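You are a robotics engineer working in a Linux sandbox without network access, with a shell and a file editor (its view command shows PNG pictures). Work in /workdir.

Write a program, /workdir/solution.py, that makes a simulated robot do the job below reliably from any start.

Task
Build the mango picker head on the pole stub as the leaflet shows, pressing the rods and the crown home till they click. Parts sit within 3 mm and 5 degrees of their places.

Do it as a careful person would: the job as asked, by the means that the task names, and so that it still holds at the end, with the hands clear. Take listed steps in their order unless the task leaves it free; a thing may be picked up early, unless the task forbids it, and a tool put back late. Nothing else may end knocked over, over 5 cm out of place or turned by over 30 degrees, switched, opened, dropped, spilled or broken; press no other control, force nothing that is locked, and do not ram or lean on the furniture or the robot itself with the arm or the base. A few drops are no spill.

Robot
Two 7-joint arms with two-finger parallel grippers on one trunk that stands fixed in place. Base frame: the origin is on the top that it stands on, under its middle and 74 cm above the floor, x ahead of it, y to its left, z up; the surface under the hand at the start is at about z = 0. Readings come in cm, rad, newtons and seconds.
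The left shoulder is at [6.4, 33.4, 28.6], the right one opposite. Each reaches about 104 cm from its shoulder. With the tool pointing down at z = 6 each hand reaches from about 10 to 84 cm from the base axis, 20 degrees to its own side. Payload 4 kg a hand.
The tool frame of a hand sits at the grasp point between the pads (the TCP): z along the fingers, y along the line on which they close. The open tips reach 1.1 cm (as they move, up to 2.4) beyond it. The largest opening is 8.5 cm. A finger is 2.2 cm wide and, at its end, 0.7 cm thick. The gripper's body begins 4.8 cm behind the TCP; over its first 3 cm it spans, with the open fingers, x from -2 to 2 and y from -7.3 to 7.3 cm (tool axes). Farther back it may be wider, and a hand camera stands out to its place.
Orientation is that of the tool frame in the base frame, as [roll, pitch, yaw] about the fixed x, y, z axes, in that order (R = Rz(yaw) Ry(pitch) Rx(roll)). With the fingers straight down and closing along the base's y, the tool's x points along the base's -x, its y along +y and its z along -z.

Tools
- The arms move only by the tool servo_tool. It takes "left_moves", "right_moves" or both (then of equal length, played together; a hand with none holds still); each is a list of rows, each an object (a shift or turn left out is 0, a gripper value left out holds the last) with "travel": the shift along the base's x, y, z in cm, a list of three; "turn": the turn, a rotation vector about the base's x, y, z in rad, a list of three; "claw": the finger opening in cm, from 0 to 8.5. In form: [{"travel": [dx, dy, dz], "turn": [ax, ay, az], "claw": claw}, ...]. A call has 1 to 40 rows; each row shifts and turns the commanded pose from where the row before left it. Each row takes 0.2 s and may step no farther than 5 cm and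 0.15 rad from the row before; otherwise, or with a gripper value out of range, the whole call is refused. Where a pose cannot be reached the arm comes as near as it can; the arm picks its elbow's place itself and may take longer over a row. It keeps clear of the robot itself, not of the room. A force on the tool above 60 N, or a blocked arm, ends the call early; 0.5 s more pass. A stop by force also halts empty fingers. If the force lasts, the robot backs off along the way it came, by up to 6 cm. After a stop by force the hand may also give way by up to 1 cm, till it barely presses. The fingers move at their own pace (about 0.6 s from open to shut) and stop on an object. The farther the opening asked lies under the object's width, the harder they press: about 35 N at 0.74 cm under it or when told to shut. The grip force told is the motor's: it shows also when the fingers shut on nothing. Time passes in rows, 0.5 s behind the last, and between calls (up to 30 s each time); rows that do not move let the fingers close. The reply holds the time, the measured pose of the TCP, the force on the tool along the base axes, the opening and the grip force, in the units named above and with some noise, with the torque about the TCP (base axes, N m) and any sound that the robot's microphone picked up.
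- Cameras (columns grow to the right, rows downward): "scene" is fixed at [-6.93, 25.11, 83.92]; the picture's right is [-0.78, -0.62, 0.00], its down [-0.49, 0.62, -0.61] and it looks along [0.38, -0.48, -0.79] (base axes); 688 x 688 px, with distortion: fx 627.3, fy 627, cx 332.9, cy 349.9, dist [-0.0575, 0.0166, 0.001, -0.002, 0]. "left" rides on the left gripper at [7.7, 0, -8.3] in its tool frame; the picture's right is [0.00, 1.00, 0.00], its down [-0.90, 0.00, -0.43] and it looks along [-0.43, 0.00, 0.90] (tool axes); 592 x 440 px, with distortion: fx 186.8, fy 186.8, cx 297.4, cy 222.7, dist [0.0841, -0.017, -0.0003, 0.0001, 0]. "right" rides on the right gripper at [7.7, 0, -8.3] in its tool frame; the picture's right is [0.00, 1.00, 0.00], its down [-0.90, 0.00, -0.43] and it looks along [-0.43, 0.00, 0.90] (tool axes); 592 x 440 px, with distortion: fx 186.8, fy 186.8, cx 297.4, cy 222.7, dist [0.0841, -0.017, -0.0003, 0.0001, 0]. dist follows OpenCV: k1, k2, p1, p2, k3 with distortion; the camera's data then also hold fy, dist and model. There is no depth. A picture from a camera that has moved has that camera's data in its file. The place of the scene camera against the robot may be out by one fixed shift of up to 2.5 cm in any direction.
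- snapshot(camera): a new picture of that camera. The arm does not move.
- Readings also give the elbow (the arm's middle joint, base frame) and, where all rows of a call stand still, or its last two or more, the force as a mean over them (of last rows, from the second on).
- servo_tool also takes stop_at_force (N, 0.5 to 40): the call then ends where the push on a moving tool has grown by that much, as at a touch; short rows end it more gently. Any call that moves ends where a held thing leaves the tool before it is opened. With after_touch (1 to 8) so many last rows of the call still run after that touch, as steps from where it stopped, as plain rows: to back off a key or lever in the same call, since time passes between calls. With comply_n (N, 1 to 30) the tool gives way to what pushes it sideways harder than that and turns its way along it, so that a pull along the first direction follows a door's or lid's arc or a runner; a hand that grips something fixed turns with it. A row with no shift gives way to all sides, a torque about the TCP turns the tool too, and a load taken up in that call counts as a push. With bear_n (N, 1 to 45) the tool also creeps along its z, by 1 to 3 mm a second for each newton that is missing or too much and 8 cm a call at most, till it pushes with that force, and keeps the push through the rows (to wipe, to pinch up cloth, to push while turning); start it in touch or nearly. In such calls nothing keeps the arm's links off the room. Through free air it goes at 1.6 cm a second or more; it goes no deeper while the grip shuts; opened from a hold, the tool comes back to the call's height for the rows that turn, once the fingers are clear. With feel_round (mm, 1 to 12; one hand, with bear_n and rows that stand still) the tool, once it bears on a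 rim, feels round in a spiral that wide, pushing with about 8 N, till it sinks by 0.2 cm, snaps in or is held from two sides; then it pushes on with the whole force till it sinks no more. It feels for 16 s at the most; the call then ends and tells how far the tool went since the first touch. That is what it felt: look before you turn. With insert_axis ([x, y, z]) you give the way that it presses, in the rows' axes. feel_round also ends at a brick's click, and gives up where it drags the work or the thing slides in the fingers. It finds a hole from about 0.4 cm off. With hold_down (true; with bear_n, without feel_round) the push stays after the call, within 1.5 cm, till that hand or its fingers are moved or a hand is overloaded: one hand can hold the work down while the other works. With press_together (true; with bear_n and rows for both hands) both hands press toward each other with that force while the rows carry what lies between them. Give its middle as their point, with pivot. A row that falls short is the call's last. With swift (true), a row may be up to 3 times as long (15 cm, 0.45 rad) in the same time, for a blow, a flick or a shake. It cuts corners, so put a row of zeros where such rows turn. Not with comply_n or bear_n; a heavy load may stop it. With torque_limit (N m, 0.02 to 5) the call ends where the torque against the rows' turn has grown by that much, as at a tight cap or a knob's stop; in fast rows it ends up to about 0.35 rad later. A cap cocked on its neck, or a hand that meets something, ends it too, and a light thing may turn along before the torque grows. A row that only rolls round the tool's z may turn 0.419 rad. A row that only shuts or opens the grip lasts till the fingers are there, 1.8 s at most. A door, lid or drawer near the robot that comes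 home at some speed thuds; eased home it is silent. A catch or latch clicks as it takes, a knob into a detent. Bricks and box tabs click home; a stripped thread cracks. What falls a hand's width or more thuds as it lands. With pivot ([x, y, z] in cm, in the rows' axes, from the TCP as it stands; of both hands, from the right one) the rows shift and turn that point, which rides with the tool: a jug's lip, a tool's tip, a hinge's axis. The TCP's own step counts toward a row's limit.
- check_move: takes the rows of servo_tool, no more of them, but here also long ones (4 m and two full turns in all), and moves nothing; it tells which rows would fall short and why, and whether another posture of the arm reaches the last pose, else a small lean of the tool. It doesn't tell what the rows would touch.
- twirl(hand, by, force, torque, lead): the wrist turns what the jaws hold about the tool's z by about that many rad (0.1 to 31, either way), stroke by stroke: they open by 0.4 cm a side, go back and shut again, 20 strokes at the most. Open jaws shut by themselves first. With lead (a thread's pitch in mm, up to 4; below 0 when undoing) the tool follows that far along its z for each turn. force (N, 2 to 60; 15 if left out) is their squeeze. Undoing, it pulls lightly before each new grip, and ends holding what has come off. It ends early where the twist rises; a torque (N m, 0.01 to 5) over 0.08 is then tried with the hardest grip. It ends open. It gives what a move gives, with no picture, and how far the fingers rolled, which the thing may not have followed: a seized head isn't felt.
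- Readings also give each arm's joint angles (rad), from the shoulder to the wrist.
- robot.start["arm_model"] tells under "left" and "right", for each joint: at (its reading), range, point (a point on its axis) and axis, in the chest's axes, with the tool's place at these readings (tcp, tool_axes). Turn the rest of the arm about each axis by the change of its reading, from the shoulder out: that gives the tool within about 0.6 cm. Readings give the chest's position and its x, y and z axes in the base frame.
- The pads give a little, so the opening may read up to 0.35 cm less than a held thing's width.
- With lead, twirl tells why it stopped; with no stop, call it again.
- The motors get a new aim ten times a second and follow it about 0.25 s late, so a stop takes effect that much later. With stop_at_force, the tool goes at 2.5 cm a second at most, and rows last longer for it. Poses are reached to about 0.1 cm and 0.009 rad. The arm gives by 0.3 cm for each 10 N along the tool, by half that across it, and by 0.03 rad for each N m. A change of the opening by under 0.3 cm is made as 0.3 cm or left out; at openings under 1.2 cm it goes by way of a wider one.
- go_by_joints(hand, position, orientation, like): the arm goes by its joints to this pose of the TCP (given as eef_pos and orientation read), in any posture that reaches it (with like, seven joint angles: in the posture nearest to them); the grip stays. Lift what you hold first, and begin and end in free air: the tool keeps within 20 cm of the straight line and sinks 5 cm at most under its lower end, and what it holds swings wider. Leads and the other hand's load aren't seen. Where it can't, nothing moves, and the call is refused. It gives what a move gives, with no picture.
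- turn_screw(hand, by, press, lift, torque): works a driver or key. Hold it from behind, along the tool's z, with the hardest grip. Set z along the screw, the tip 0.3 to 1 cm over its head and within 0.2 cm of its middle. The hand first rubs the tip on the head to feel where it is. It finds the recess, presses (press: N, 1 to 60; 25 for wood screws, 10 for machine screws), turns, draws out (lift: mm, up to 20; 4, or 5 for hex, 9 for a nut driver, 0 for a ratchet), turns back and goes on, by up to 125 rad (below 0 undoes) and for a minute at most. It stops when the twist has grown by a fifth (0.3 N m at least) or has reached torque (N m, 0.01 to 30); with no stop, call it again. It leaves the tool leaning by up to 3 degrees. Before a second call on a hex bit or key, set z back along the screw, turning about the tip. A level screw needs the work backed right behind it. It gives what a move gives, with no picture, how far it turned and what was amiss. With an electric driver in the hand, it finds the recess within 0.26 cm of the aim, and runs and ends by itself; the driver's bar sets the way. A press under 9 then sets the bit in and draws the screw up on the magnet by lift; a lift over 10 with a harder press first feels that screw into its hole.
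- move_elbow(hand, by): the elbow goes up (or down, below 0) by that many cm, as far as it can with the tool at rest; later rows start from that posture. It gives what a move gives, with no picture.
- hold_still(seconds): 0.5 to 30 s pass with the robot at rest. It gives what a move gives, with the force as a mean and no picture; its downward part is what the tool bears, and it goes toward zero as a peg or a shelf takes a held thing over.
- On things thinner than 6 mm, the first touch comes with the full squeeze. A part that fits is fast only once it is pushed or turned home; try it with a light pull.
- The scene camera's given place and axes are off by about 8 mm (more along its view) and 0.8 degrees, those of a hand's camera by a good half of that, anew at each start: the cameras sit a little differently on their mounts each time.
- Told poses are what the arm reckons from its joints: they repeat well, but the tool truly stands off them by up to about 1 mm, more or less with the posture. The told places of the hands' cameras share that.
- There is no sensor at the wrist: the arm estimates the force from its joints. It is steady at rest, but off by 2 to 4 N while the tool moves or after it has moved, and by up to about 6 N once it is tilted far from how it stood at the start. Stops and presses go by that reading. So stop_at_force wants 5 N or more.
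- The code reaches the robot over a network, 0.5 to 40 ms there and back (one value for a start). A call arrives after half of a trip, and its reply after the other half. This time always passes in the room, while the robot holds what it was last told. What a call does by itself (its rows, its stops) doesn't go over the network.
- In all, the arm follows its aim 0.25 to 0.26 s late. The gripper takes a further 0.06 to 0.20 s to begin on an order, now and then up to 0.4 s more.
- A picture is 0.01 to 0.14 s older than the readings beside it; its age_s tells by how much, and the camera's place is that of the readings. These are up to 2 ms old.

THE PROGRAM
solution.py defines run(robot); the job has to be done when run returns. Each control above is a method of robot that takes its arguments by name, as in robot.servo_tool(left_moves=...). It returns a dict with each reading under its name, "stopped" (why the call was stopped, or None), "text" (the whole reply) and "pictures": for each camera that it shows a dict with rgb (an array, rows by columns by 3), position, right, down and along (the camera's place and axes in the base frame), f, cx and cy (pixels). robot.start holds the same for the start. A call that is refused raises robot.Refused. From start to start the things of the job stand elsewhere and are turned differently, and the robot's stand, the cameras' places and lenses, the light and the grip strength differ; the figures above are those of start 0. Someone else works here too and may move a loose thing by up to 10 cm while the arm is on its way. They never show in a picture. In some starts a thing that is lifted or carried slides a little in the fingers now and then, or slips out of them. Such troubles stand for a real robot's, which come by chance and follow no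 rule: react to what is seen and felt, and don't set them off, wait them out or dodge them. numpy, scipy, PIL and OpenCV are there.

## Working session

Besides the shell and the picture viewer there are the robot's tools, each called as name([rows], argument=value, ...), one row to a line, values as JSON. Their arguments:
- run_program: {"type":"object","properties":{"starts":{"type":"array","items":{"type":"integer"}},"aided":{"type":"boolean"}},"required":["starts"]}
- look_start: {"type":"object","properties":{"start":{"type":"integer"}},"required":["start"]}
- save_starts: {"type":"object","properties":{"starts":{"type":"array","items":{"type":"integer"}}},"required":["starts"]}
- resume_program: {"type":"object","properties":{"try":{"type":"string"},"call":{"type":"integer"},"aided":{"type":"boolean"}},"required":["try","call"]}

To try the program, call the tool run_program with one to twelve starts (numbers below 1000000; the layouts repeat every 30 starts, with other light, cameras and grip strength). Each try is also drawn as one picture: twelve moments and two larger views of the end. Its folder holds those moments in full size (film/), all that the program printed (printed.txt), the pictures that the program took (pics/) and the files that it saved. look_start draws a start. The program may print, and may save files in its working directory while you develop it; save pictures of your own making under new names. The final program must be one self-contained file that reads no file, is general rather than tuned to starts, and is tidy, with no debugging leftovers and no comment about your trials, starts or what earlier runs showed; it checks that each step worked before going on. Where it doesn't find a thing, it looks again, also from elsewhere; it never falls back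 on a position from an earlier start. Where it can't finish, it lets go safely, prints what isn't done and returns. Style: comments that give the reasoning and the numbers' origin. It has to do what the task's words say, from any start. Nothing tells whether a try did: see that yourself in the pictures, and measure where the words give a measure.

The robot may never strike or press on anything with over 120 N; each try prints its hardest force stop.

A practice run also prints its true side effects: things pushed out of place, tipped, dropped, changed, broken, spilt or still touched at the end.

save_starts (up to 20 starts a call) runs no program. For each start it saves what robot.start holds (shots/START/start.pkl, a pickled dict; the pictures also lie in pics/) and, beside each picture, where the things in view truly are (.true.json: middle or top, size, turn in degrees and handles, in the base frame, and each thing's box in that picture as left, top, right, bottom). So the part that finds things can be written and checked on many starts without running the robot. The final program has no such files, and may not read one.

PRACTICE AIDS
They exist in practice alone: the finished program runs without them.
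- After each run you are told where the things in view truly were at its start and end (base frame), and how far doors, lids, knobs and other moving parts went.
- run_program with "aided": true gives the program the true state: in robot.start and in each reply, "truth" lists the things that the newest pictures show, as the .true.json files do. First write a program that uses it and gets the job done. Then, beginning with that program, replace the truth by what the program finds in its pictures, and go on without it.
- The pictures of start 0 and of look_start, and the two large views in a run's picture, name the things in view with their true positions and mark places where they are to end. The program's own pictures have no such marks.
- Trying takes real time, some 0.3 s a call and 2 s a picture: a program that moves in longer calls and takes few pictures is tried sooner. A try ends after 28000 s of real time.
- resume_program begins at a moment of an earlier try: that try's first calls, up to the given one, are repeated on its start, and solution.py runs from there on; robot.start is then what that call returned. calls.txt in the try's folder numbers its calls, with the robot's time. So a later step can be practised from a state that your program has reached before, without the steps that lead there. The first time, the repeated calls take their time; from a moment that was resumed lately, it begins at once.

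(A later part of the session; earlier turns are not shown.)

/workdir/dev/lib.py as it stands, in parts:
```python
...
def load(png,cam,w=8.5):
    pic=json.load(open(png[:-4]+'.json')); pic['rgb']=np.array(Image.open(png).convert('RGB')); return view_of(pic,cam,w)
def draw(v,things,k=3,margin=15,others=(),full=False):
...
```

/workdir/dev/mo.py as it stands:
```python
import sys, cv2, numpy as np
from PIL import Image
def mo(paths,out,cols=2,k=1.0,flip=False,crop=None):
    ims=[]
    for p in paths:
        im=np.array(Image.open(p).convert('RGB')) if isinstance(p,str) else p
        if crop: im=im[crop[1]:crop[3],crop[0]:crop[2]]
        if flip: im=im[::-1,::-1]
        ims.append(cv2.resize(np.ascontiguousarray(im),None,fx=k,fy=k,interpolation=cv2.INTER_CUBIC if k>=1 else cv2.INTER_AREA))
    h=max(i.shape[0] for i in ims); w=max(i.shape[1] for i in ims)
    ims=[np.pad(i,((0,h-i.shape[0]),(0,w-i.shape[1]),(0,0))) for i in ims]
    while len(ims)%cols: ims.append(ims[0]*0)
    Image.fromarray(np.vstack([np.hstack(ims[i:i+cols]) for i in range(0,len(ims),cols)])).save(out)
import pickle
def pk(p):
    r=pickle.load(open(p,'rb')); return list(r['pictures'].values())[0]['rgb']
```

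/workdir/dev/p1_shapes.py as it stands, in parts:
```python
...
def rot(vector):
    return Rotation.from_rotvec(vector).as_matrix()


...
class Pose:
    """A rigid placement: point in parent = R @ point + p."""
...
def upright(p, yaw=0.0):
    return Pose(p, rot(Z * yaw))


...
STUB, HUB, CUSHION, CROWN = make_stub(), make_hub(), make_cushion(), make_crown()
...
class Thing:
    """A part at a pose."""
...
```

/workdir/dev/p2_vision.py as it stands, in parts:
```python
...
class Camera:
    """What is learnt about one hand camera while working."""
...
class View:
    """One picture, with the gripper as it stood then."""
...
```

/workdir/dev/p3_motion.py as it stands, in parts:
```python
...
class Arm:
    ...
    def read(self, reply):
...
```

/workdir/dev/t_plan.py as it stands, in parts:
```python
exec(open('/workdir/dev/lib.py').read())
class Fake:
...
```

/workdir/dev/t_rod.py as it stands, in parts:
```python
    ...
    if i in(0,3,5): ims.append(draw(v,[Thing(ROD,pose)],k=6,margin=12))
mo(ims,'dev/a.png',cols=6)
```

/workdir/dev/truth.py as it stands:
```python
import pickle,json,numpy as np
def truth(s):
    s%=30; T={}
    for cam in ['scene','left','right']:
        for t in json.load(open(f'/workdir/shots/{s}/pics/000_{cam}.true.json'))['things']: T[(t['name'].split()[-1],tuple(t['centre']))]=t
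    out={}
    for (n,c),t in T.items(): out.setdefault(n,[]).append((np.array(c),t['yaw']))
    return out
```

```bash
cd /workdir && grep -v "^   #" runs/011_start0/log.txt | cut -c1-170 | grep -v "PIC" | head -120
```

```text
> survey  #0
> search pole stub  #11
  find pole stub in 2: [34.05, -5.35, 0.0] yaw 90.2 lean 0.0
> search leaflet  #11
  find leaflet in 2: [68.66, -7.49, 0.0] yaw -89.5 lean 0.0
> calibrate  #11
  fit pole stub q0.82 [34.2, -5.2, 0.38] yaw 90.0 lean 0.1 moved [0.15, 0.15, 0.38]
  cal q0.82 [34.22, -5.17, 0.01] yaw 90.0 lean 0.0 mount [0.0, -0.15, 0.32] [-0.7, -0.9, -0.4]
  fit pole stub q0.81 [34.33, -4.97, 0.09] yaw 90.0 lean 0.2 moved [0.12, 0.2, 0.08]
  cal q0.81 [34.02, -4.97, 0.02] yaw 89.9 lean 0.0 mount [0.04, 0.05, 0.55] [-0.6, -0.8, 2.6]
  fit pole stub q0.81 [34.11, -4.91, 0.0] yaw 90.1 lean 0.1 moved [0.08, 0.06, -0.01]
  cal q0.80 [34.03, -4.9, 0.05] yaw 90.1 lean 0.0 mount [-0.04, 0.05, 0.49] [-2.5, 0.9, 0.7]
  fit pole stub q0.79 [34.07, -4.92, 0.09] yaw 90.1 lean 0.1 moved [0.03, -0.02, 0.04]
  cal q0.79 [34.05, -4.91, 0.02] yaw 90.0 lean 0.0 mount [-0.05, 0.0, 0.52] [-3.2, 0.2, 3.0]
> calibrate  #35
  fit pole stub q0.82 [33.93, -5.18, 0.33] yaw 90.1 lean 0.1 moved [-0.12, -0.27, 0.3]
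  cal q0.82 [33.95, -5.13, 0.01] yaw 90.1 lean 0.0 mount [0.0, -0.13, 0.27] [1.8, -0.4, -0.2]
  fit pole stub q0.80 [34.0, -5.13, 0.2] yaw 89.9 lean 0.1 moved [0.05, 0.0, 0.18]
  cal q0.80 [33.96, -5.13, 0.02] yaw 90.1 lean 0.0 mount [0.0, -0.22, 0.38] [-0.0, 0.1, -0.9]
  fit pole stub q0.82 [34.03, -5.17, 0.02] yaw 90.0 lean 0.2 moved [0.07, -0.04, 0.0]
  cal q0.80 [33.99, -5.18, 0.03] yaw 90.0 lean 0.0 mount [0.05, -0.29, 0.33] [-3.0, 0.4, -1.2]
  fit pole stub q0.82 [34.01, -5.11, 0.05] yaw 90.3 lean 0.2 moved [0.02, 0.07, 0.03]
  cal q0.79 [33.99, -5.15, -0.05] yaw 90.0 lean 0.0 mount [-0.01, -0.39, 0.41] [-4.4, 1.0, 1.0]
> search rod block  #53
  find rod block in 3: [26.08, -26.73, 0.0] yaw 104.6 lean 0.0 | err [0.08, -0.03, 0.0] dyaw 0.6 tilt 0 z [0.0, 3.4]
> search hub  #53
  find hub in 3: [48.64, -9.4, 0.0] yaw 13.1 lean 0.0 | err [0.14, 0.0, 0.0] dyaw 0.1 tilt 0 z [0.0, 6.0]
> search crown  #53
  find crown in 3: [20.4, -3.79, 0.0] yaw 27.3 lean 0.0 | err [0.1, 0.01, -0.05] dyaw 0.3 tilt 0 z [0.0, 6.9]
> search cushion  #53
  find cushion in 3: [15.44, 9.75, 0.0] yaw 0.2 lean 0.0 | err [0.04, -0.05, -0.05] dyaw 0.0 tilt 0 z [0.0, 3.1]
> fit_part hub  #53
> take hub  #53
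> choose hub  #53
  chose left pitch 0.0
  fit hub q0.68 [48.52, -9.59, 0.0] yaw 13.0 lean 0.0 moved [-0.11, -0.19, 0.0] | err [0.02, -0.19, 0.0] dyaw 0.0 tilt 0 z [0.0, 6.0]
  fit hub q0.67 [48.53, -9.57, 0.0] yaw 13.2 lean 0.0 moved [0.0, 0.02, 0.0] | err [0.03, -0.17, 0.0] dyaw 0.2 tilt 0 z [0.0, 6.0]
> set_in  #72
  fit hub q0.67 [33.92, -5.18, 9.69] yaw 29.8 lean 0.3 moved [0.01, -0.05, 0.11] | err [0.03, -0.2, 0.09] dyaw -0.2 tilt 0 z [9.5, 15.6]
< set_in 0.17114221642580674
> press   #81
< press False
> let_go  #85
hub set in; clicked: False
> fit_part cushion  #87
> take cushion  #87
> choose cushion  #87
  chose right pitch 0.0
  fit cushion q0.69 [15.21, 9.85, 0.0] yaw -0.0 lean 0.0 moved [-0.23, 0.1, 0.0] | err [-0.19, 0.05, -0.05] dyaw 0.0 tilt 0 z [0.0, 3.1]
  fit cushion q0.69 [15.19, 9.85, 0.0] yaw -0.1 lean 0.0 moved [-0.02, -0.0, 0.0] | err [-0.21, 0.05, -0.05] dyaw -0.0 tilt 0 z [0.0, 3.1]
> set_in  #112
  fit cushion q0.48 [33.85, -5.1, 12.88] yaw 30.0 lean 3.4 moved [-0.13, 0.03, -0.09] | err [-0.27, 0.05, -0.07] dyaw -0.0 tilt 0 z [13.0, 16.1]
  fit hub q0.55 [34.01, -4.91, 4.97] yaw 90.0 lean 0.0 moved [0.02, 0.24, 0.03] | err [0.01, 0.09, -0.03] dyaw 0.0 tilt 0 z [5.0, 11.0]
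  fit cushion q0.50 [33.9, -4.97, 12.12] yaw 29.9 lean 3.3 moved [-0.07, -0.05, -0.02] | err [-0.21, -0.03, -0.13] dyaw 0.0 tilt 3 z [12.0, 15.6]
  fit hub q0.50 [33.97, -4.93, 4.99] yaw 89.7 lean 0.0 moved [-0.05, -0.02, 0.02] | err [-0.03, 0.07, -0.01] dyaw -0.3 tilt 0 z [5.0, 11.0]
  fit cushion q0.52 [34.02, -4.96, 12.11] yaw 29.9 lean 1.8 moved [-0.0, -0.04, -0.06] | err [-0.14, -0.03, -0.24] dyaw -0.0 tilt 6 z [11.9, 15.9]
  fit hub q0.57 [33.98, -4.94, 5.01] yaw 89.6 lean 0.0 moved [0.01, -0.01, 0.02] | err [-0.02, 0.06, 0.01] dyaw -0.4 tilt 0 z [5.0, 11.0]
  fit cushion q0.56 [33.97, -4.92, 12.26] yaw 29.4 lean 0.7 moved [0.0, 0.02, 0.01] | err [-0.11, -0.01, -0.19] dyaw -0.0 tilt 8 z [11.9, 16.1]
  fit hub q0.59 [33.98, -4.92, 5.03] yaw 89.9 lean 0.0 moved [0.0, 0.01, 0.02] | err [-0.02, 0.08, 0.03] dyaw -0.1 tilt 0 z [5.0, 11.0]
< set_in 1.269127443859638
> press   #129
< press False
> let_go  #141
cushion set in; clicked: False
> fit_part rod  #143
> take rod  #143
> choose rod  #143
  chose right pitch 0.0
  fit rod block q0.72 [26.01, -26.66, 0.0] yaw 104.5 lean 0.0 moved [-0.08, 0.07, 0.0] | err [0.01, 0.04, 0.0] dyaw 0.5 tilt 0 z [0.0, 3.4]
  fit rod q0.83 [29.91, -30.82, 0.8] yaw 104.5 lean 0.3 moved [-0.01, -0.01, 0.0] | err [-0.02, 0.07, -0.0] dyaw 0.0 tilt 0 z [0.8, 11.8]
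  fit rod block q0.71 [26.0, -26.66, 0.0] yaw 104.5 lean 0.0 moved [-0.01, 0.0, 0.0] | err [-0.0, 0.04, 0.0] dyaw 0.5 tilt 0 z [0.0, 3.4]
  fit rod q0.82 [29.91, -30.82, 0.8] yaw 104.5 lean 0.4 moved [-0.01, -0.01, 0.0] | err [-0.03, 0.08, -0.0] dyaw 0.0 tilt 0 z [0.8, 11.8]
> set_in  #160
  fit rod q0.67 [33.93, -0.11, 12.39] yaw 104.8 lean 0.2 moved [-0.04, -0.01, 0.03] | err [-0.06, 0.08, -0.01] dyaw 0.0 tilt 0 z [12.4, 23.4]
  fit hub q0.69 [33.97, -4.98, 5.06] yaw 90.0 lean 0.0 moved [-0.02, -0.06, 0.03] | err [-0.03, 0.02, 0.06] dyaw 0.0 tilt 0 z [5.0, 11.0]
< set_in 0.18981184871262258
> press   #169
< press True
> let_go  #176
rod set in; clicked: True
> fit_part rod  #178
> take rod  #178
> choose rod  #178
  chose left pitch 0.0
  fit rod block q0.73 [25.96, -26.87, 0.0] yaw 104.7 lean 0.0 moved [-0.04, -0.21, 0.0] | err [-0.04, -0.17, 0.0] dyaw 0.7 tilt 0 z [0.0, 3.4]
  fit rod q0.88 [24.54, -32.41, 0.8] yaw 104.7 lean 0.2 moved [-0.03, -0.0, 0.0] | err [0.04, -0.1, -0.0] dyaw -0.0 tilt 0 z [0.8, 11.8]
  fit rod block q0.76 [25.96, -26.88, 0.0] yaw 104.6 lean 0.0 moved [0.0, -0.01, 0.0] | err [-0.04, -0.18, 0.0] dyaw 0.6 tilt 0 z [0.0, 3.4]
  fit rod q0.83 [24.54, -32.42, 0.8] yaw 104.6 lean 0.1 moved [-0.02, -0.0, 0.0] | err [0.05, -0.11, -0.0] dyaw -0.0 tilt 0 z [0.8, 11.8]
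> set_in  #203
  fit rod q0.79 [30.03, -2.71, 12.63] yaw 30.0 lean 0.3 moved [0.2, -0.14, 0.15] | err [0.0, -0.22, 0.13] dyaw 0.0 tilt 0 z [12.5, 23.5]
  fit hub q0.71 [33.96, -5.19, 5.07] yaw 89.9 lean 0.0 moved [-0.01, -0.21, 0.01] | err [-0.04, -0.19, 0.07] dyaw -0.1 tilt 0 z [5.0, 11.0]
< set_in 0.16392611299531623
> press   #212
< press True
> let_go  #218
rod set in; clicked: True
> fit_part rod  #220
> take rod  #220
> choose rod  #220
  chose left pitch 0.0
  fit rod block q0.84 [25.93, -26.89, 0.0] yaw 104.7 lean 0.0 moved [-0.03, -0.01, 0.0] | err [0.03, -0.19, 0.0] dyaw 0.7 tilt 0 z [0.0, 3.4]
  fit rod q0.95 [28.59, -26.19, 0.8] yaw 104.7 lean 0.2 moved [-0.0, 0.0, 0.0] | err [0.01, -0.19, -0.0] dyaw 0.0 tilt 0 z [0.8, 11.8]
  fit rod block q0.83 [25.93, -26.88, 0.0] yaw 104.6 lean 0.0 moved [0.0, 0.01, -0.0] | err [0.03, -0.18, 0.0] dyaw 0.6 tilt 0 z [0.0, 3.4]
  fit rod q0.95 [28.59, -26.19, 0.8] yaw 104.6 lean 0.2 moved [-0.0, 0.0, 0.0] | err [0.01, -0.18, -0.0] dyaw -0.0 tilt 0 z [0.8, 11.8]
> set_in  #233
  fit rod q0.81 [29.86, -7.56, 12.53] yaw 135.0 lean 0.4 moved [0.09, 0.01, 0.07] | err [-0.01, -0.18, 0.03] dyaw -0.0 tilt 0 z [12.5, 23.5]
  fit hub q0.72 [33.99, -5.21, 5.08] yaw 90.1 lean 0.0 moved [0.04, -0.02, 0.01] | err [-0.01, -0.21, 0.08] dyaw 0.1 tilt 0 z [5.0, 11.0]
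< set_in 0.17698299145112628
> press   #242
< press True
> let_go  #250
rod set in; clicked: True
> fit_part rod  #252
> take rod  #252
> choose rod  #252
  chose left pitch 0.0
  fit rod block q0.82 [25.97, -26.87, 0.0] yaw 104.6 lean 0.0 moved [0.04, 0.01, 0.0] | err [-0.03, -0.17, 0.0] dyaw 0.6 tilt 0 z [0.0, 3.4]
  fit rod q0.83 [23.3, -27.57, 0.8] yaw 104.6 lean 0.1 moved [-0.02, -0.0, 0.0] | err [0.0, -0.16, -0.0] dyaw -0.0 tilt 0 z [0.8, 11.8]
  fit rod block q0.84 [25.96, -26.85, 0.0] yaw 104.7 lean 0.0 moved [-0.01, 0.02, 0.0] | err [-0.04, -0.15, 0.0] dyaw 0.7 tilt 0 z [0.0, 3.4]
  fit rod q0.75 [23.28, -27.55, 0.8] yaw 104.7 lean 0.1 moved [-0.02, -0.0, 0.0] | err [-0.01, -0.14, -0.0] dyaw -0.0 tilt 0 z [0.8, 11.8]
```

View /workdir/runs/011_start0/film.png

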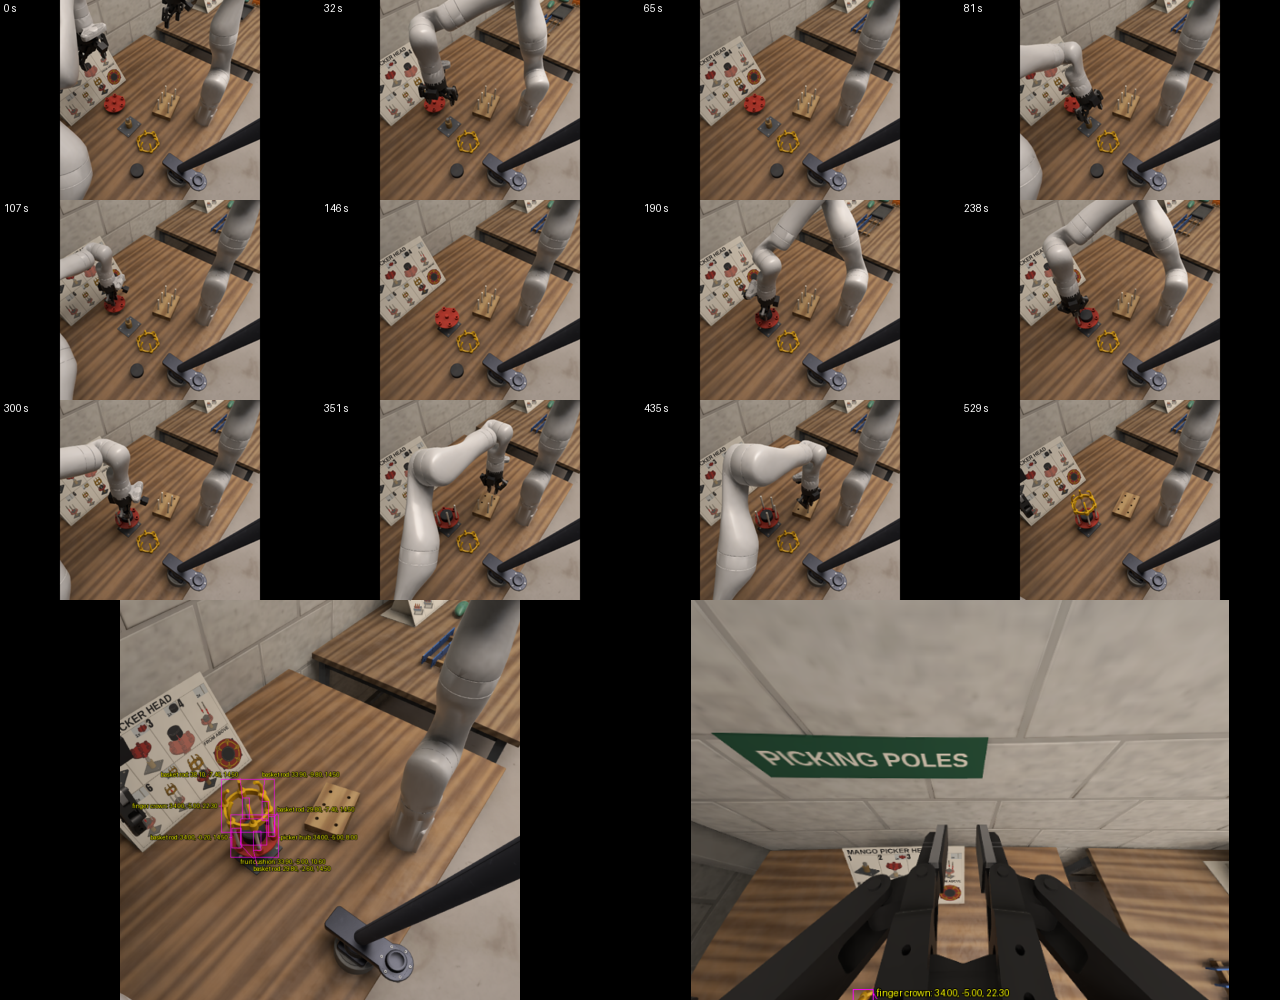

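```bash
cd /workdir && export OMP_NUM_THREADS=1 && cat >> dev/lib.py <<'EOF'
import re
def replay(run):
    """views of a logged run, by picture number"""
    out={}; files=sorted(glob.glob(f'/workdir/runs/{run}/pics/*.png')); files=[f for f in files if not os.path.basename(f).startswith('000_')]
    logs=[l for l in open(f'/workdir/runs/{run}/log.txt') if l.startswith('  PIC')]
    woods={}
    def get(n):
        l=logs[n-1]; m=re.match(r'  PIC (\d+) #\d+ (\w+) w ([\d.-]+) mount (\[.*?\]) tool (\[.*?\]) (\[.*?\])',l)
        cam=Camera(); cam.mount=np.array(eval(m[4])); f=files[n-1]; assert m[2] in f,(f,l)
        if m[2] not in woods:
            c0=Camera(); load([x for x in files if m[2] in x][0],c0).colours; woods[m[2]]=c0.wood
        cam.wood=woods[m[2]]
        pic=json.load(open(f[:-4]+'.json')); pic['rgb']=np.array(Image.open(f).convert('RGB'))
        v=View(pic,cam,Pose(eval(m[5]),rot(eval(m[6]))),float(m[3])); v.rgb=pic['rgb']; v.file=f
        return v
    return get
EOF
ls runs/011_start0/pics | head -8; sed -n '/> take cushion/,/cushion set in/p' runs/011_start0/log.txt | grep "   #\|PIC" | cut -c1-150 | tail -42;  sed -n '/> set_in  #3[6-9]/,$p' runs/011_start0/log.txt | cut -c1-150 | tail -42
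```

```text
000_left.json
000_left.png
000_right.json
000_right.png
000_scene.json
000_scene.png
009_right.json
009_right.png
  PIC 16 #103 right w 7.58 mount [-0.0459, 0.0048, 0.5229, -0.0032, 0.0002, 0.003] tool [15.17, 9.85, 7.5] [3.136, 0.0079, -0.0063]
   #104 t164 r servo 1  p[15.25, 9.82, 7.47] F[-1.2, 1.3, -1.1] w7.58/0.2 q3 -0.48 q7 -1.77 {"right joints allow a turn about the tool's z of": [2.269
   #105 t164 r servo 1  p[15.18, 9.91, 7.49] F[-1.9, 1.9, -1.2] w7.58/0.1 q3 -0.48 q7 -1.76 {"right joints allow a turn about the tool's z of": [2.443
   #106 t165 r servo 1  p[15.18, 9.78, 7.46] F[-1.7, 1.4, -2.1] w7.58/0.1 q3 -0.48 q7 -1.76 {"right joints allow a turn about the tool's z of": [2.269
   #107 t169 r servo 15 {'stop_at_force': 8} p[15.14, 9.8, 3.1] F[-3.3, 2.8, -0.1] w7.58/0.0 q3 -0.42 q7 -1.80 {"right joints allow a turn about the t
   #108 t169 r servo 1  p[15.23, 9.84, 3.22] F[-2.7, 3.4, -0.2] w7.58/0.1 q3 -0.41 q7 -1.80 {"right joints allow a turn about the tool's z of": [2.443
   #109 t170 r servo 1  p[15.22, 9.85, 3.23] F[-2.7, 3.4, -0.3] w7.58/0.0 q3 -0.41 q7 -1.80 {"right joints allow a turn about the tool's z of": [2.443
   #110 t171 r servo 1  p[15.17, 9.94, 3.14] F[-1.6, 2.5, -0.4] w7.62/0.0 q3 -0.42 q7 -1.80 {"right joints allow a turn about the tool's z of": [2.443
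   #111 t172 r servo 1 {'claw': 4.7} p[15.18, 9.88, 3.2] F[-1.2, 1.9, -0.8] w5.37/21.4 q3 -0.42 q7 -1.79 {"right joints allow a turn about the tool's 
   #112 t173 r servo 2  p[15.19, 9.86, 5.15] F[0.2, -0.9, -1.9] w5.37/21.8 q3 -0.45 q7 -1.77 {"right joints allow a turn about the tool's z of": [2.44
   #113 t178 r servo 17  p[33.95, -5.11, 16.17] F[-2.3, 0.7, -0.4] w5.37/21.7 q3 -0.74 q7 -0.67 {"right joints allow a turn about the tool's z of": [4
  PIC 17 #114 right w 5.37 mount [-0.0459, 0.0048, 0.5229, -0.0032, 0.0002, 0.003] tool [33.95, -5.11, 16.17] [3.0363, 0.8029, -0.0078]
   #115 t178 r servo 1  p[33.94, -5.01, 15.46] F[-1.5, 1.3, 0.4] w5.37/21.8 q3 -0.72 q7 -0.71 {"right joints allow a turn about the tool's z of": [4.0
   #116 t179 r servo 1  p[33.93, -5.03, 15.45] F[-1.1, 1.9, 0.2] w5.37/22.2 q3 -0.73 q7 -0.71 {"right joints allow a turn about the tool's z of": [4.0
   #117 t180 r servo 1  p[33.92, -5.04, 15.43] F[-0.4, 1.9, 1.2] w5.37/21.5 q3 -0.73 q7 -0.70 {"right joints allow a turn about the tool's z of": [4.0
  PIC 18 #118 right w 5.37 mount [-0.0459, 0.0048, 0.5229, -0.0032, 0.0002, 0.003] tool [33.92, -5.04, 15.43] [-3.0162, -0.7947, -0.075]
   #119 t181 r servo 1  p[33.85, -5.08, 15.5] F[-2.1, 2.1, 0.9] w5.37/21.9 q3 -0.71 q7 -0.75 {"right joints allow a turn about the tool's z of": [4.01
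   #120 t181 r servo 1  p[33.77, -5.14, 15.52] F[-1.9, 1.5, 1.1] w5.37/21.0 q3 -0.71 q7 -0.74 {"right joints allow a turn about the tool's z of": [4.0
   #121 t182 r servo 1  p[33.87, -5.05, 15.48] F[-2.0, 1.8, 0.4] w5.37/21.3 q3 -0.71 q7 -0.75 {"right joints allow a turn about the tool's z of": [4.0
  PIC 19 #122 right w 5.37 mount [-0.0459, 0.0048, 0.5229, -0.0032, 0.0002, 0.003] tool [33.87, -5.05, 15.48] [-3.009, -0.7939, -0.1603]
   #123 t183 r servo 1  p[33.73, -5.1, 15.61] F[-1.8, 2.2, -1.2] w5.37/22.3 q3 -0.70 q7 -0.77 {"right joints allow a turn about the tool's z of": [4.0
   #124 t184 r servo 1  p[33.73, -5.09, 15.61] F[-1.8, 2.3, -1.3] w5.37/21.7 q3 -0.70 q7 -0.77 {"right joints allow a turn about the tool's z of": [4.
  PIC 20 #125 right w 5.37 mount [-0.0459, 0.0048, 0.5229, -0.0032, 0.0002, 0.003] tool [33.73, -5.09, 15.61] [-2.9988, -0.7757, -0.2028]
   #126 t184 r servo 1  p[33.74, -5.06, 14.83] F[-1.3, 2.4, -0.4] w5.37/21.7 q3 -0.69 q7 -0.78 {"right joints allow a turn about the tool's z of": [4.
   #127 t185 r servo 1  p[33.65, -5.14, 14.88] F[-1.3, 1.4, -0.8] w5.37/21.9 q3 -0.69 q7 -0.79 {"right joints allow a turn about the tool's z of": [4.
   #128 t186 r servo 1  p[33.66, -5.13, 14.88] F[-1.4, 1.3, -0.5] w5.37/21.6 q3 -0.69 q7 -0.79 {"right joints allow a turn about the tool's z of": [4.
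   #129 t190 r servo 23 {'stop_at_force': 9} p[33.75, -5.06, 13.65] F[-2.4, 0.1, 0.7] w5.37/22.2 q3 -0.66 q7 -0.82 {"right joints allow a turn about t
> press   #129
   #130 t191 r servo 2  p[33.7, -5.1, 13.63] F[-2.1, 0.8, 2.5] w5.37/21.8 q3 -0.66 q7 -0.82 {"right joints allow a turn about the tool's z of": [4.014
   #131 t192 r servo 2  p[33.7, -5.09, 13.62] F[-2.8, 0.1, 6.5] w5.37/22.0 q3 -0.65 q7 -0.82 {"right joints allow a turn about the tool's z of": [4.01
   #132 t193 r servo 2  p[33.72, -5.09, 13.04] F[-2.2, -0.1, 0.7] w5.59/26.8 q3 -0.65 q7 -0.82 {"right joints allow a turn about the tool's z of": [4.
   #133 t194 r servo 2  p[33.75, -5.1, 12.89] F[-3.3, 0.5, 0.1] w5.77/34.8 q3 -0.64 q7 -0.83 {"right joints allow a turn about the tool's z of": [4.01
   #134 t194 r servo 2  p[33.76, -5.1, 12.73] F[-3.2, 1.1, -0.1] w5.77/34.8 q3 -0.64 q7 -0.83 {"right joints allow a turn about the tool's z of": [4.0
   #135 t195 r servo 2  p[33.76, -5.09, 12.49] F[-3.5, 0.9, 0.5] w5.77/34.8 q3 -0.64 q7 -0.83 {"right joints allow a turn about the tool's z of": [4.0
   #136 t196 r servo 2  p[33.75, -5.1, 12.35] F[-3.4, 0.6, 2.5] w5.77/34.6 q3 -0.63 q7 -0.84 {"right joints allow a turn about the tool's z of": [4.01
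   #137 t197 r servo 2  p[33.76, -5.06, 12.28] F[-3.4, 0.6, 3.6] w5.77/34.6 q3 -0.63 q7 -0.84 {"right joints allow a turn about the tool's z of": [4.0
   #138 t198 r servo 2  p[33.79, -5.03, 12.18] F[-2.6, 0.7, 6.4] w5.77/34.9 q3 -0.62 q7 -0.85 {"right joints allow a turn about the tool's z of": [4.0
   #139 t199 r servo 2  p[33.75, -5.06, 12.07] F[-3.3, -0.2, 7.4] w5.77/34.6 q3 -0.62 q7 -0.86 {"right joints allow a turn about the tool's z of": [4.
   #140 t200 r servo 2  p[33.7, -5.07, 11.98] F[-4.7, -1.1, 12.2] w5.77/35.3 q3 -0.62 q7 -0.86 {"right joints allow a turn about the tool's z of": [4.
   #141 t201 r servo 1  p[33.71, -5.07, 11.99] F[-2.5, 0.8, 3.2] w5.77/34.7 q3 -0.62 q7 -0.85 {"right joints allow a turn about the tool's z of": [4.0
   #142 t202 r servo 1 {'claw': 7.0} p[33.72, -5.07, 11.88] F[-2.9, 1.2, -1.0] w7.03/0.1 q3 -0.62 q7 -0.85 {"right joints allow a turn about the tool'
   #143 t203 r servo 3  p[33.77, -5.12, 16.16] F[-2.4, 0.0, 1.2] w7.03/0.1 q3 -0.70 q7 -0.74 {"right joints allow a turn about the tool's z of": [4.01
   #384 t489 l servo 2  p[33.98, -0.42, 25.31] F[0.6, -0.8, 1.1] w0.81/35.1 q3 -0.70 q7 0.41 {"left joints allow a turn about the tool's z of": [3.316
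   #385 t489 l servo 1  p[33.87, -0.45, 25.21] F[0.2, -0.5, 1.1] w0.81/34.8 q3 -0.70 q7 0.41 {"left joints allow a turn about the tool's z of": [3.316
   #386 t490 l servo 1  p[33.91, -0.46, 25.31] F[0.5, -0.6, -0.4] w0.81/34.7 q3 -0.70 q7 0.42 {"left joints allow a turn about the tool's z of": [3.31
   #387 t494 l servo 16 {'stop_at_force': 9} p[33.96, -0.4, 23.85] F[-0.5, -1.4, 1.6] w0.81/35.0 q3 -0.69 q7 0.41 {"left joints allow a turn about the
< set_in 0.3169952887833247
> press   #387
   #388 t495 l servo 2  p[33.97, -0.41, 23.66] F[0.2, -1.0, 2.7] w0.81/34.7 q3 -0.69 q7 0.41 {"left joints allow a turn about the tool's z of": [3.491
   #389 t496 l servo 2  p[34.0, -0.41, 23.63] F[-0.5, 0.2, 6.2] w0.81/35.1 q3 -0.69 q7 0.41 {"left joints allow a turn about the tool's z of": [3.491,
   #390 t496 l servo 2  p[34.01, -0.45, 23.62] F[-0.7, 0.9, 9.7] w0.81/35.0 q3 -0.69 q7 0.41 {"left joints allow a turn about the tool's z of": [3.491
   #391 t497 l servo 1  p[33.96, -0.38, 23.66] F[0.7, -1.0, 4.1] w0.81/34.5 q3 -0.69 q7 0.41 {"left joints allow a turn about the tool's z of": [3.491
< press False
> let_go  #391
   #392 t498 l servo 1 {'claw': 1.95} p[33.96, -0.38, 23.53] F[-0.1, -0.9, 1.8] w1.96/0.0 q3 -0.69 q7 0.41 {"left joints allow a turn about the tool's
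   #393 t500 l servo 5  p[33.93, -0.45, 30.71] F[0.2, -0.6, 0.0] w1.96/0.0 q3 -0.71 q7 0.46 {"left joints allow a turn about the tool's z of": [3.316,
> press_crown  #393
   #394 t501 l servo 1 {'claw': 8.5} p[33.94, -0.46, 30.63] F[0.1, 0.3, 1.0] w8.51/0.1 q3 -0.71 q7 0.45 {"left joints allow a turn about the tool's z 
   #395 t502 l servo 4  p[33.92, -5.15, 27.54] F[0.3, -0.4, 1.4] w8.51/0.0 q3 -0.71 q7 0.35 {"left joints allow a turn about the tool's z of": [3.316,
   #396 t503 l servo 1  p[33.92, -5.13, 27.5] F[-0.8, 0.0, 1.2] w8.51/0.1 q3 -0.71 q7 0.35 {"left joints allow a turn about the tool's z of": [3.316, 
   #397 t504 l servo 1  p[33.96, -5.22, 27.48] F[-0.1, 0.4, 1.0] w8.51/0.1 q3 -0.71 q7 0.35 {"left joints allow a turn about the tool's z of": [3.316,
   #398 t504 l servo 1  p[33.95, -5.16, 27.53] F[1.0, -0.9, 1.0] w8.51/0.0 q3 -0.71 q7 0.35 {"left joints allow a turn about the tool's z of": [3.316,
   #399 t508 l servo 17 {'stop_at_force': 8} p[33.91, -5.17, 22.57] F[0.1, -0.8, 3.1] w8.51/0.1 q3 -0.69 q7 0.32 {"left joints allow a turn about the 
   #400 t509 l servo 1  p[33.91, -5.18, 22.58] F[-0.3, -0.4, 3.0] w8.51/0.1 q3 -0.69 q7 0.31 {"left joints allow a turn about the tool's z of": [3.316
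   #401 t510 l servo 1  p[33.99, -5.09, 22.45] F[-0.5, -1.7, 2.2] w8.51/0.0 q3 -0.69 q7 0.33 {"left joints allow a turn about the tool's z of": [3.316
   #402 t510 l servo 1  p[33.92, -5.27, 22.55] F[-0.6, -0.7, 1.4] w8.51/0.0 q3 -0.69 q7 0.32 {"left joints allow a turn about the tool's z of": [3.316
> press   #402
   #403 t511 l servo 2  p[33.92, -5.25, 22.36] F[-1.0, -0.7, 2.2] w8.51/0.1 q3 -0.69 q7 0.32 {"left joints allow a turn about the tool's z of": [3.316
   #404 t512 l servo 2  p[33.86, -5.18, 22.09] F[-0.8, -0.9, 2.0] w8.51/0.0 q3 -0.69 q7 0.32 {"left joints allow a turn about the tool's z of": [3.316
   #405 t513 l servo 2  p[33.88, -5.24, 21.86] F[-0.3, -1.1, 1.9] w8.51/0.1 q3 -0.69 q7 0.32 {"left joints allow a turn about the tool's z of": [3.316
   #406 t514 l servo 2  p[33.89, -5.25, 21.82] F[-0.1, -1.0, 4.2] w8.51/0.2 q3 -0.69 q7 0.32 {"left joints allow a turn about the tool's z of": [3.316
   #407 t515 l servo 2  p[33.9, -5.28, 21.81] F[-0.9, -0.3, 8.1] w8.51/0.4 q3 -0.69 q7 0.32 {"left joints allow a turn about the tool's z of": [3.316,
   #408 t516 l servo 2  p[33.9, -5.29, 21.79] F[-0.2, 0.0, 11.4] w8.55/0.9 q3 -0.69 q7 0.32 {"left joints allow a turn about the tool's z of": [3.316,
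   #409 t517 l servo 2  p[33.9, -5.29, 21.71] F[-0.5, 0.9, 14.4] w8.55/0.2 q3 -0.68 q7 0.31 {"left joints allow a turn about the tool's z of": [3.316,
   #410 t518 l servo 1  p[33.92, -5.28, 21.72] F[-0.4, -0.1, 7.5] w8.55/0.5 q3 -0.68 q7 0.32 {"left joints allow a turn about the tool's z of": [3.316
   #411 t518 l servo 1  p[33.91, -5.24, 21.8] F[-0.2, -1.1, 1.7] w8.51/0.0 q3 -0.69 q7 0.32 {"left joints allow a turn about the tool's z of": [3.316,
< press True
   #412 t520 l servo 5  p[33.9, -5.21, 28.84] F[0.0, -0.1, 1.3] w8.51/0.0 q3 -0.71 q7 0.37 {"left joints allow a turn about the tool's z of": [3.316, 
< press_crown True
crown set in; clicked: True
   #413 t526 l servo 29  p[35.97, 15.98, 39.95] F[-1.2, 0.0, 0.8] w8.51/0.0 q3 -0.07 q7 -2.09 {"left joints allow a turn about the tool's z of": [5.23
   #414 t527 l servo 1  p[36.01, 15.96, 39.94] F[0.0, 0.3, 1.8] w8.51/0.0 q3 -0.08 q7 -2.10 {"left joints allow a turn about the tool's z of": [5.236,
   #415 t528 l servo 1  p[36.01, 15.99, 40.06] F[0.6, -1.0, 1.1] w8.51/0.0 q3 -0.08 q7 -2.09 {"left joints allow a turn about the tool's z of": [5.061
   #416 t528 l servo 1  p[36.01, 16.01, 39.95] F[0.7, -1.3, 0.6] w8.51/0.1 q3 -0.07 q7 -2.08 {"left joints allow a turn about the tool's z of": [5.061
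```

```bash
cd /workdir && export OMP_NUM_THREADS=1 && python3 - <<'EOF'
exec(open('/workdir/dev/lib.py').read())
g=replay('011_start0')
ims=[]
for n,pose in ((15,upright((15.4,9.85,0))),(17,upright((34.13,-5.08,12.97)))):
    v=g(n); ims.append(draw(v,[Thing(CUSHION,pose)],k=5,margin=25))
mo(ims,'dev/a.png',cols=2)
EOF
```

```text
(no output)
```

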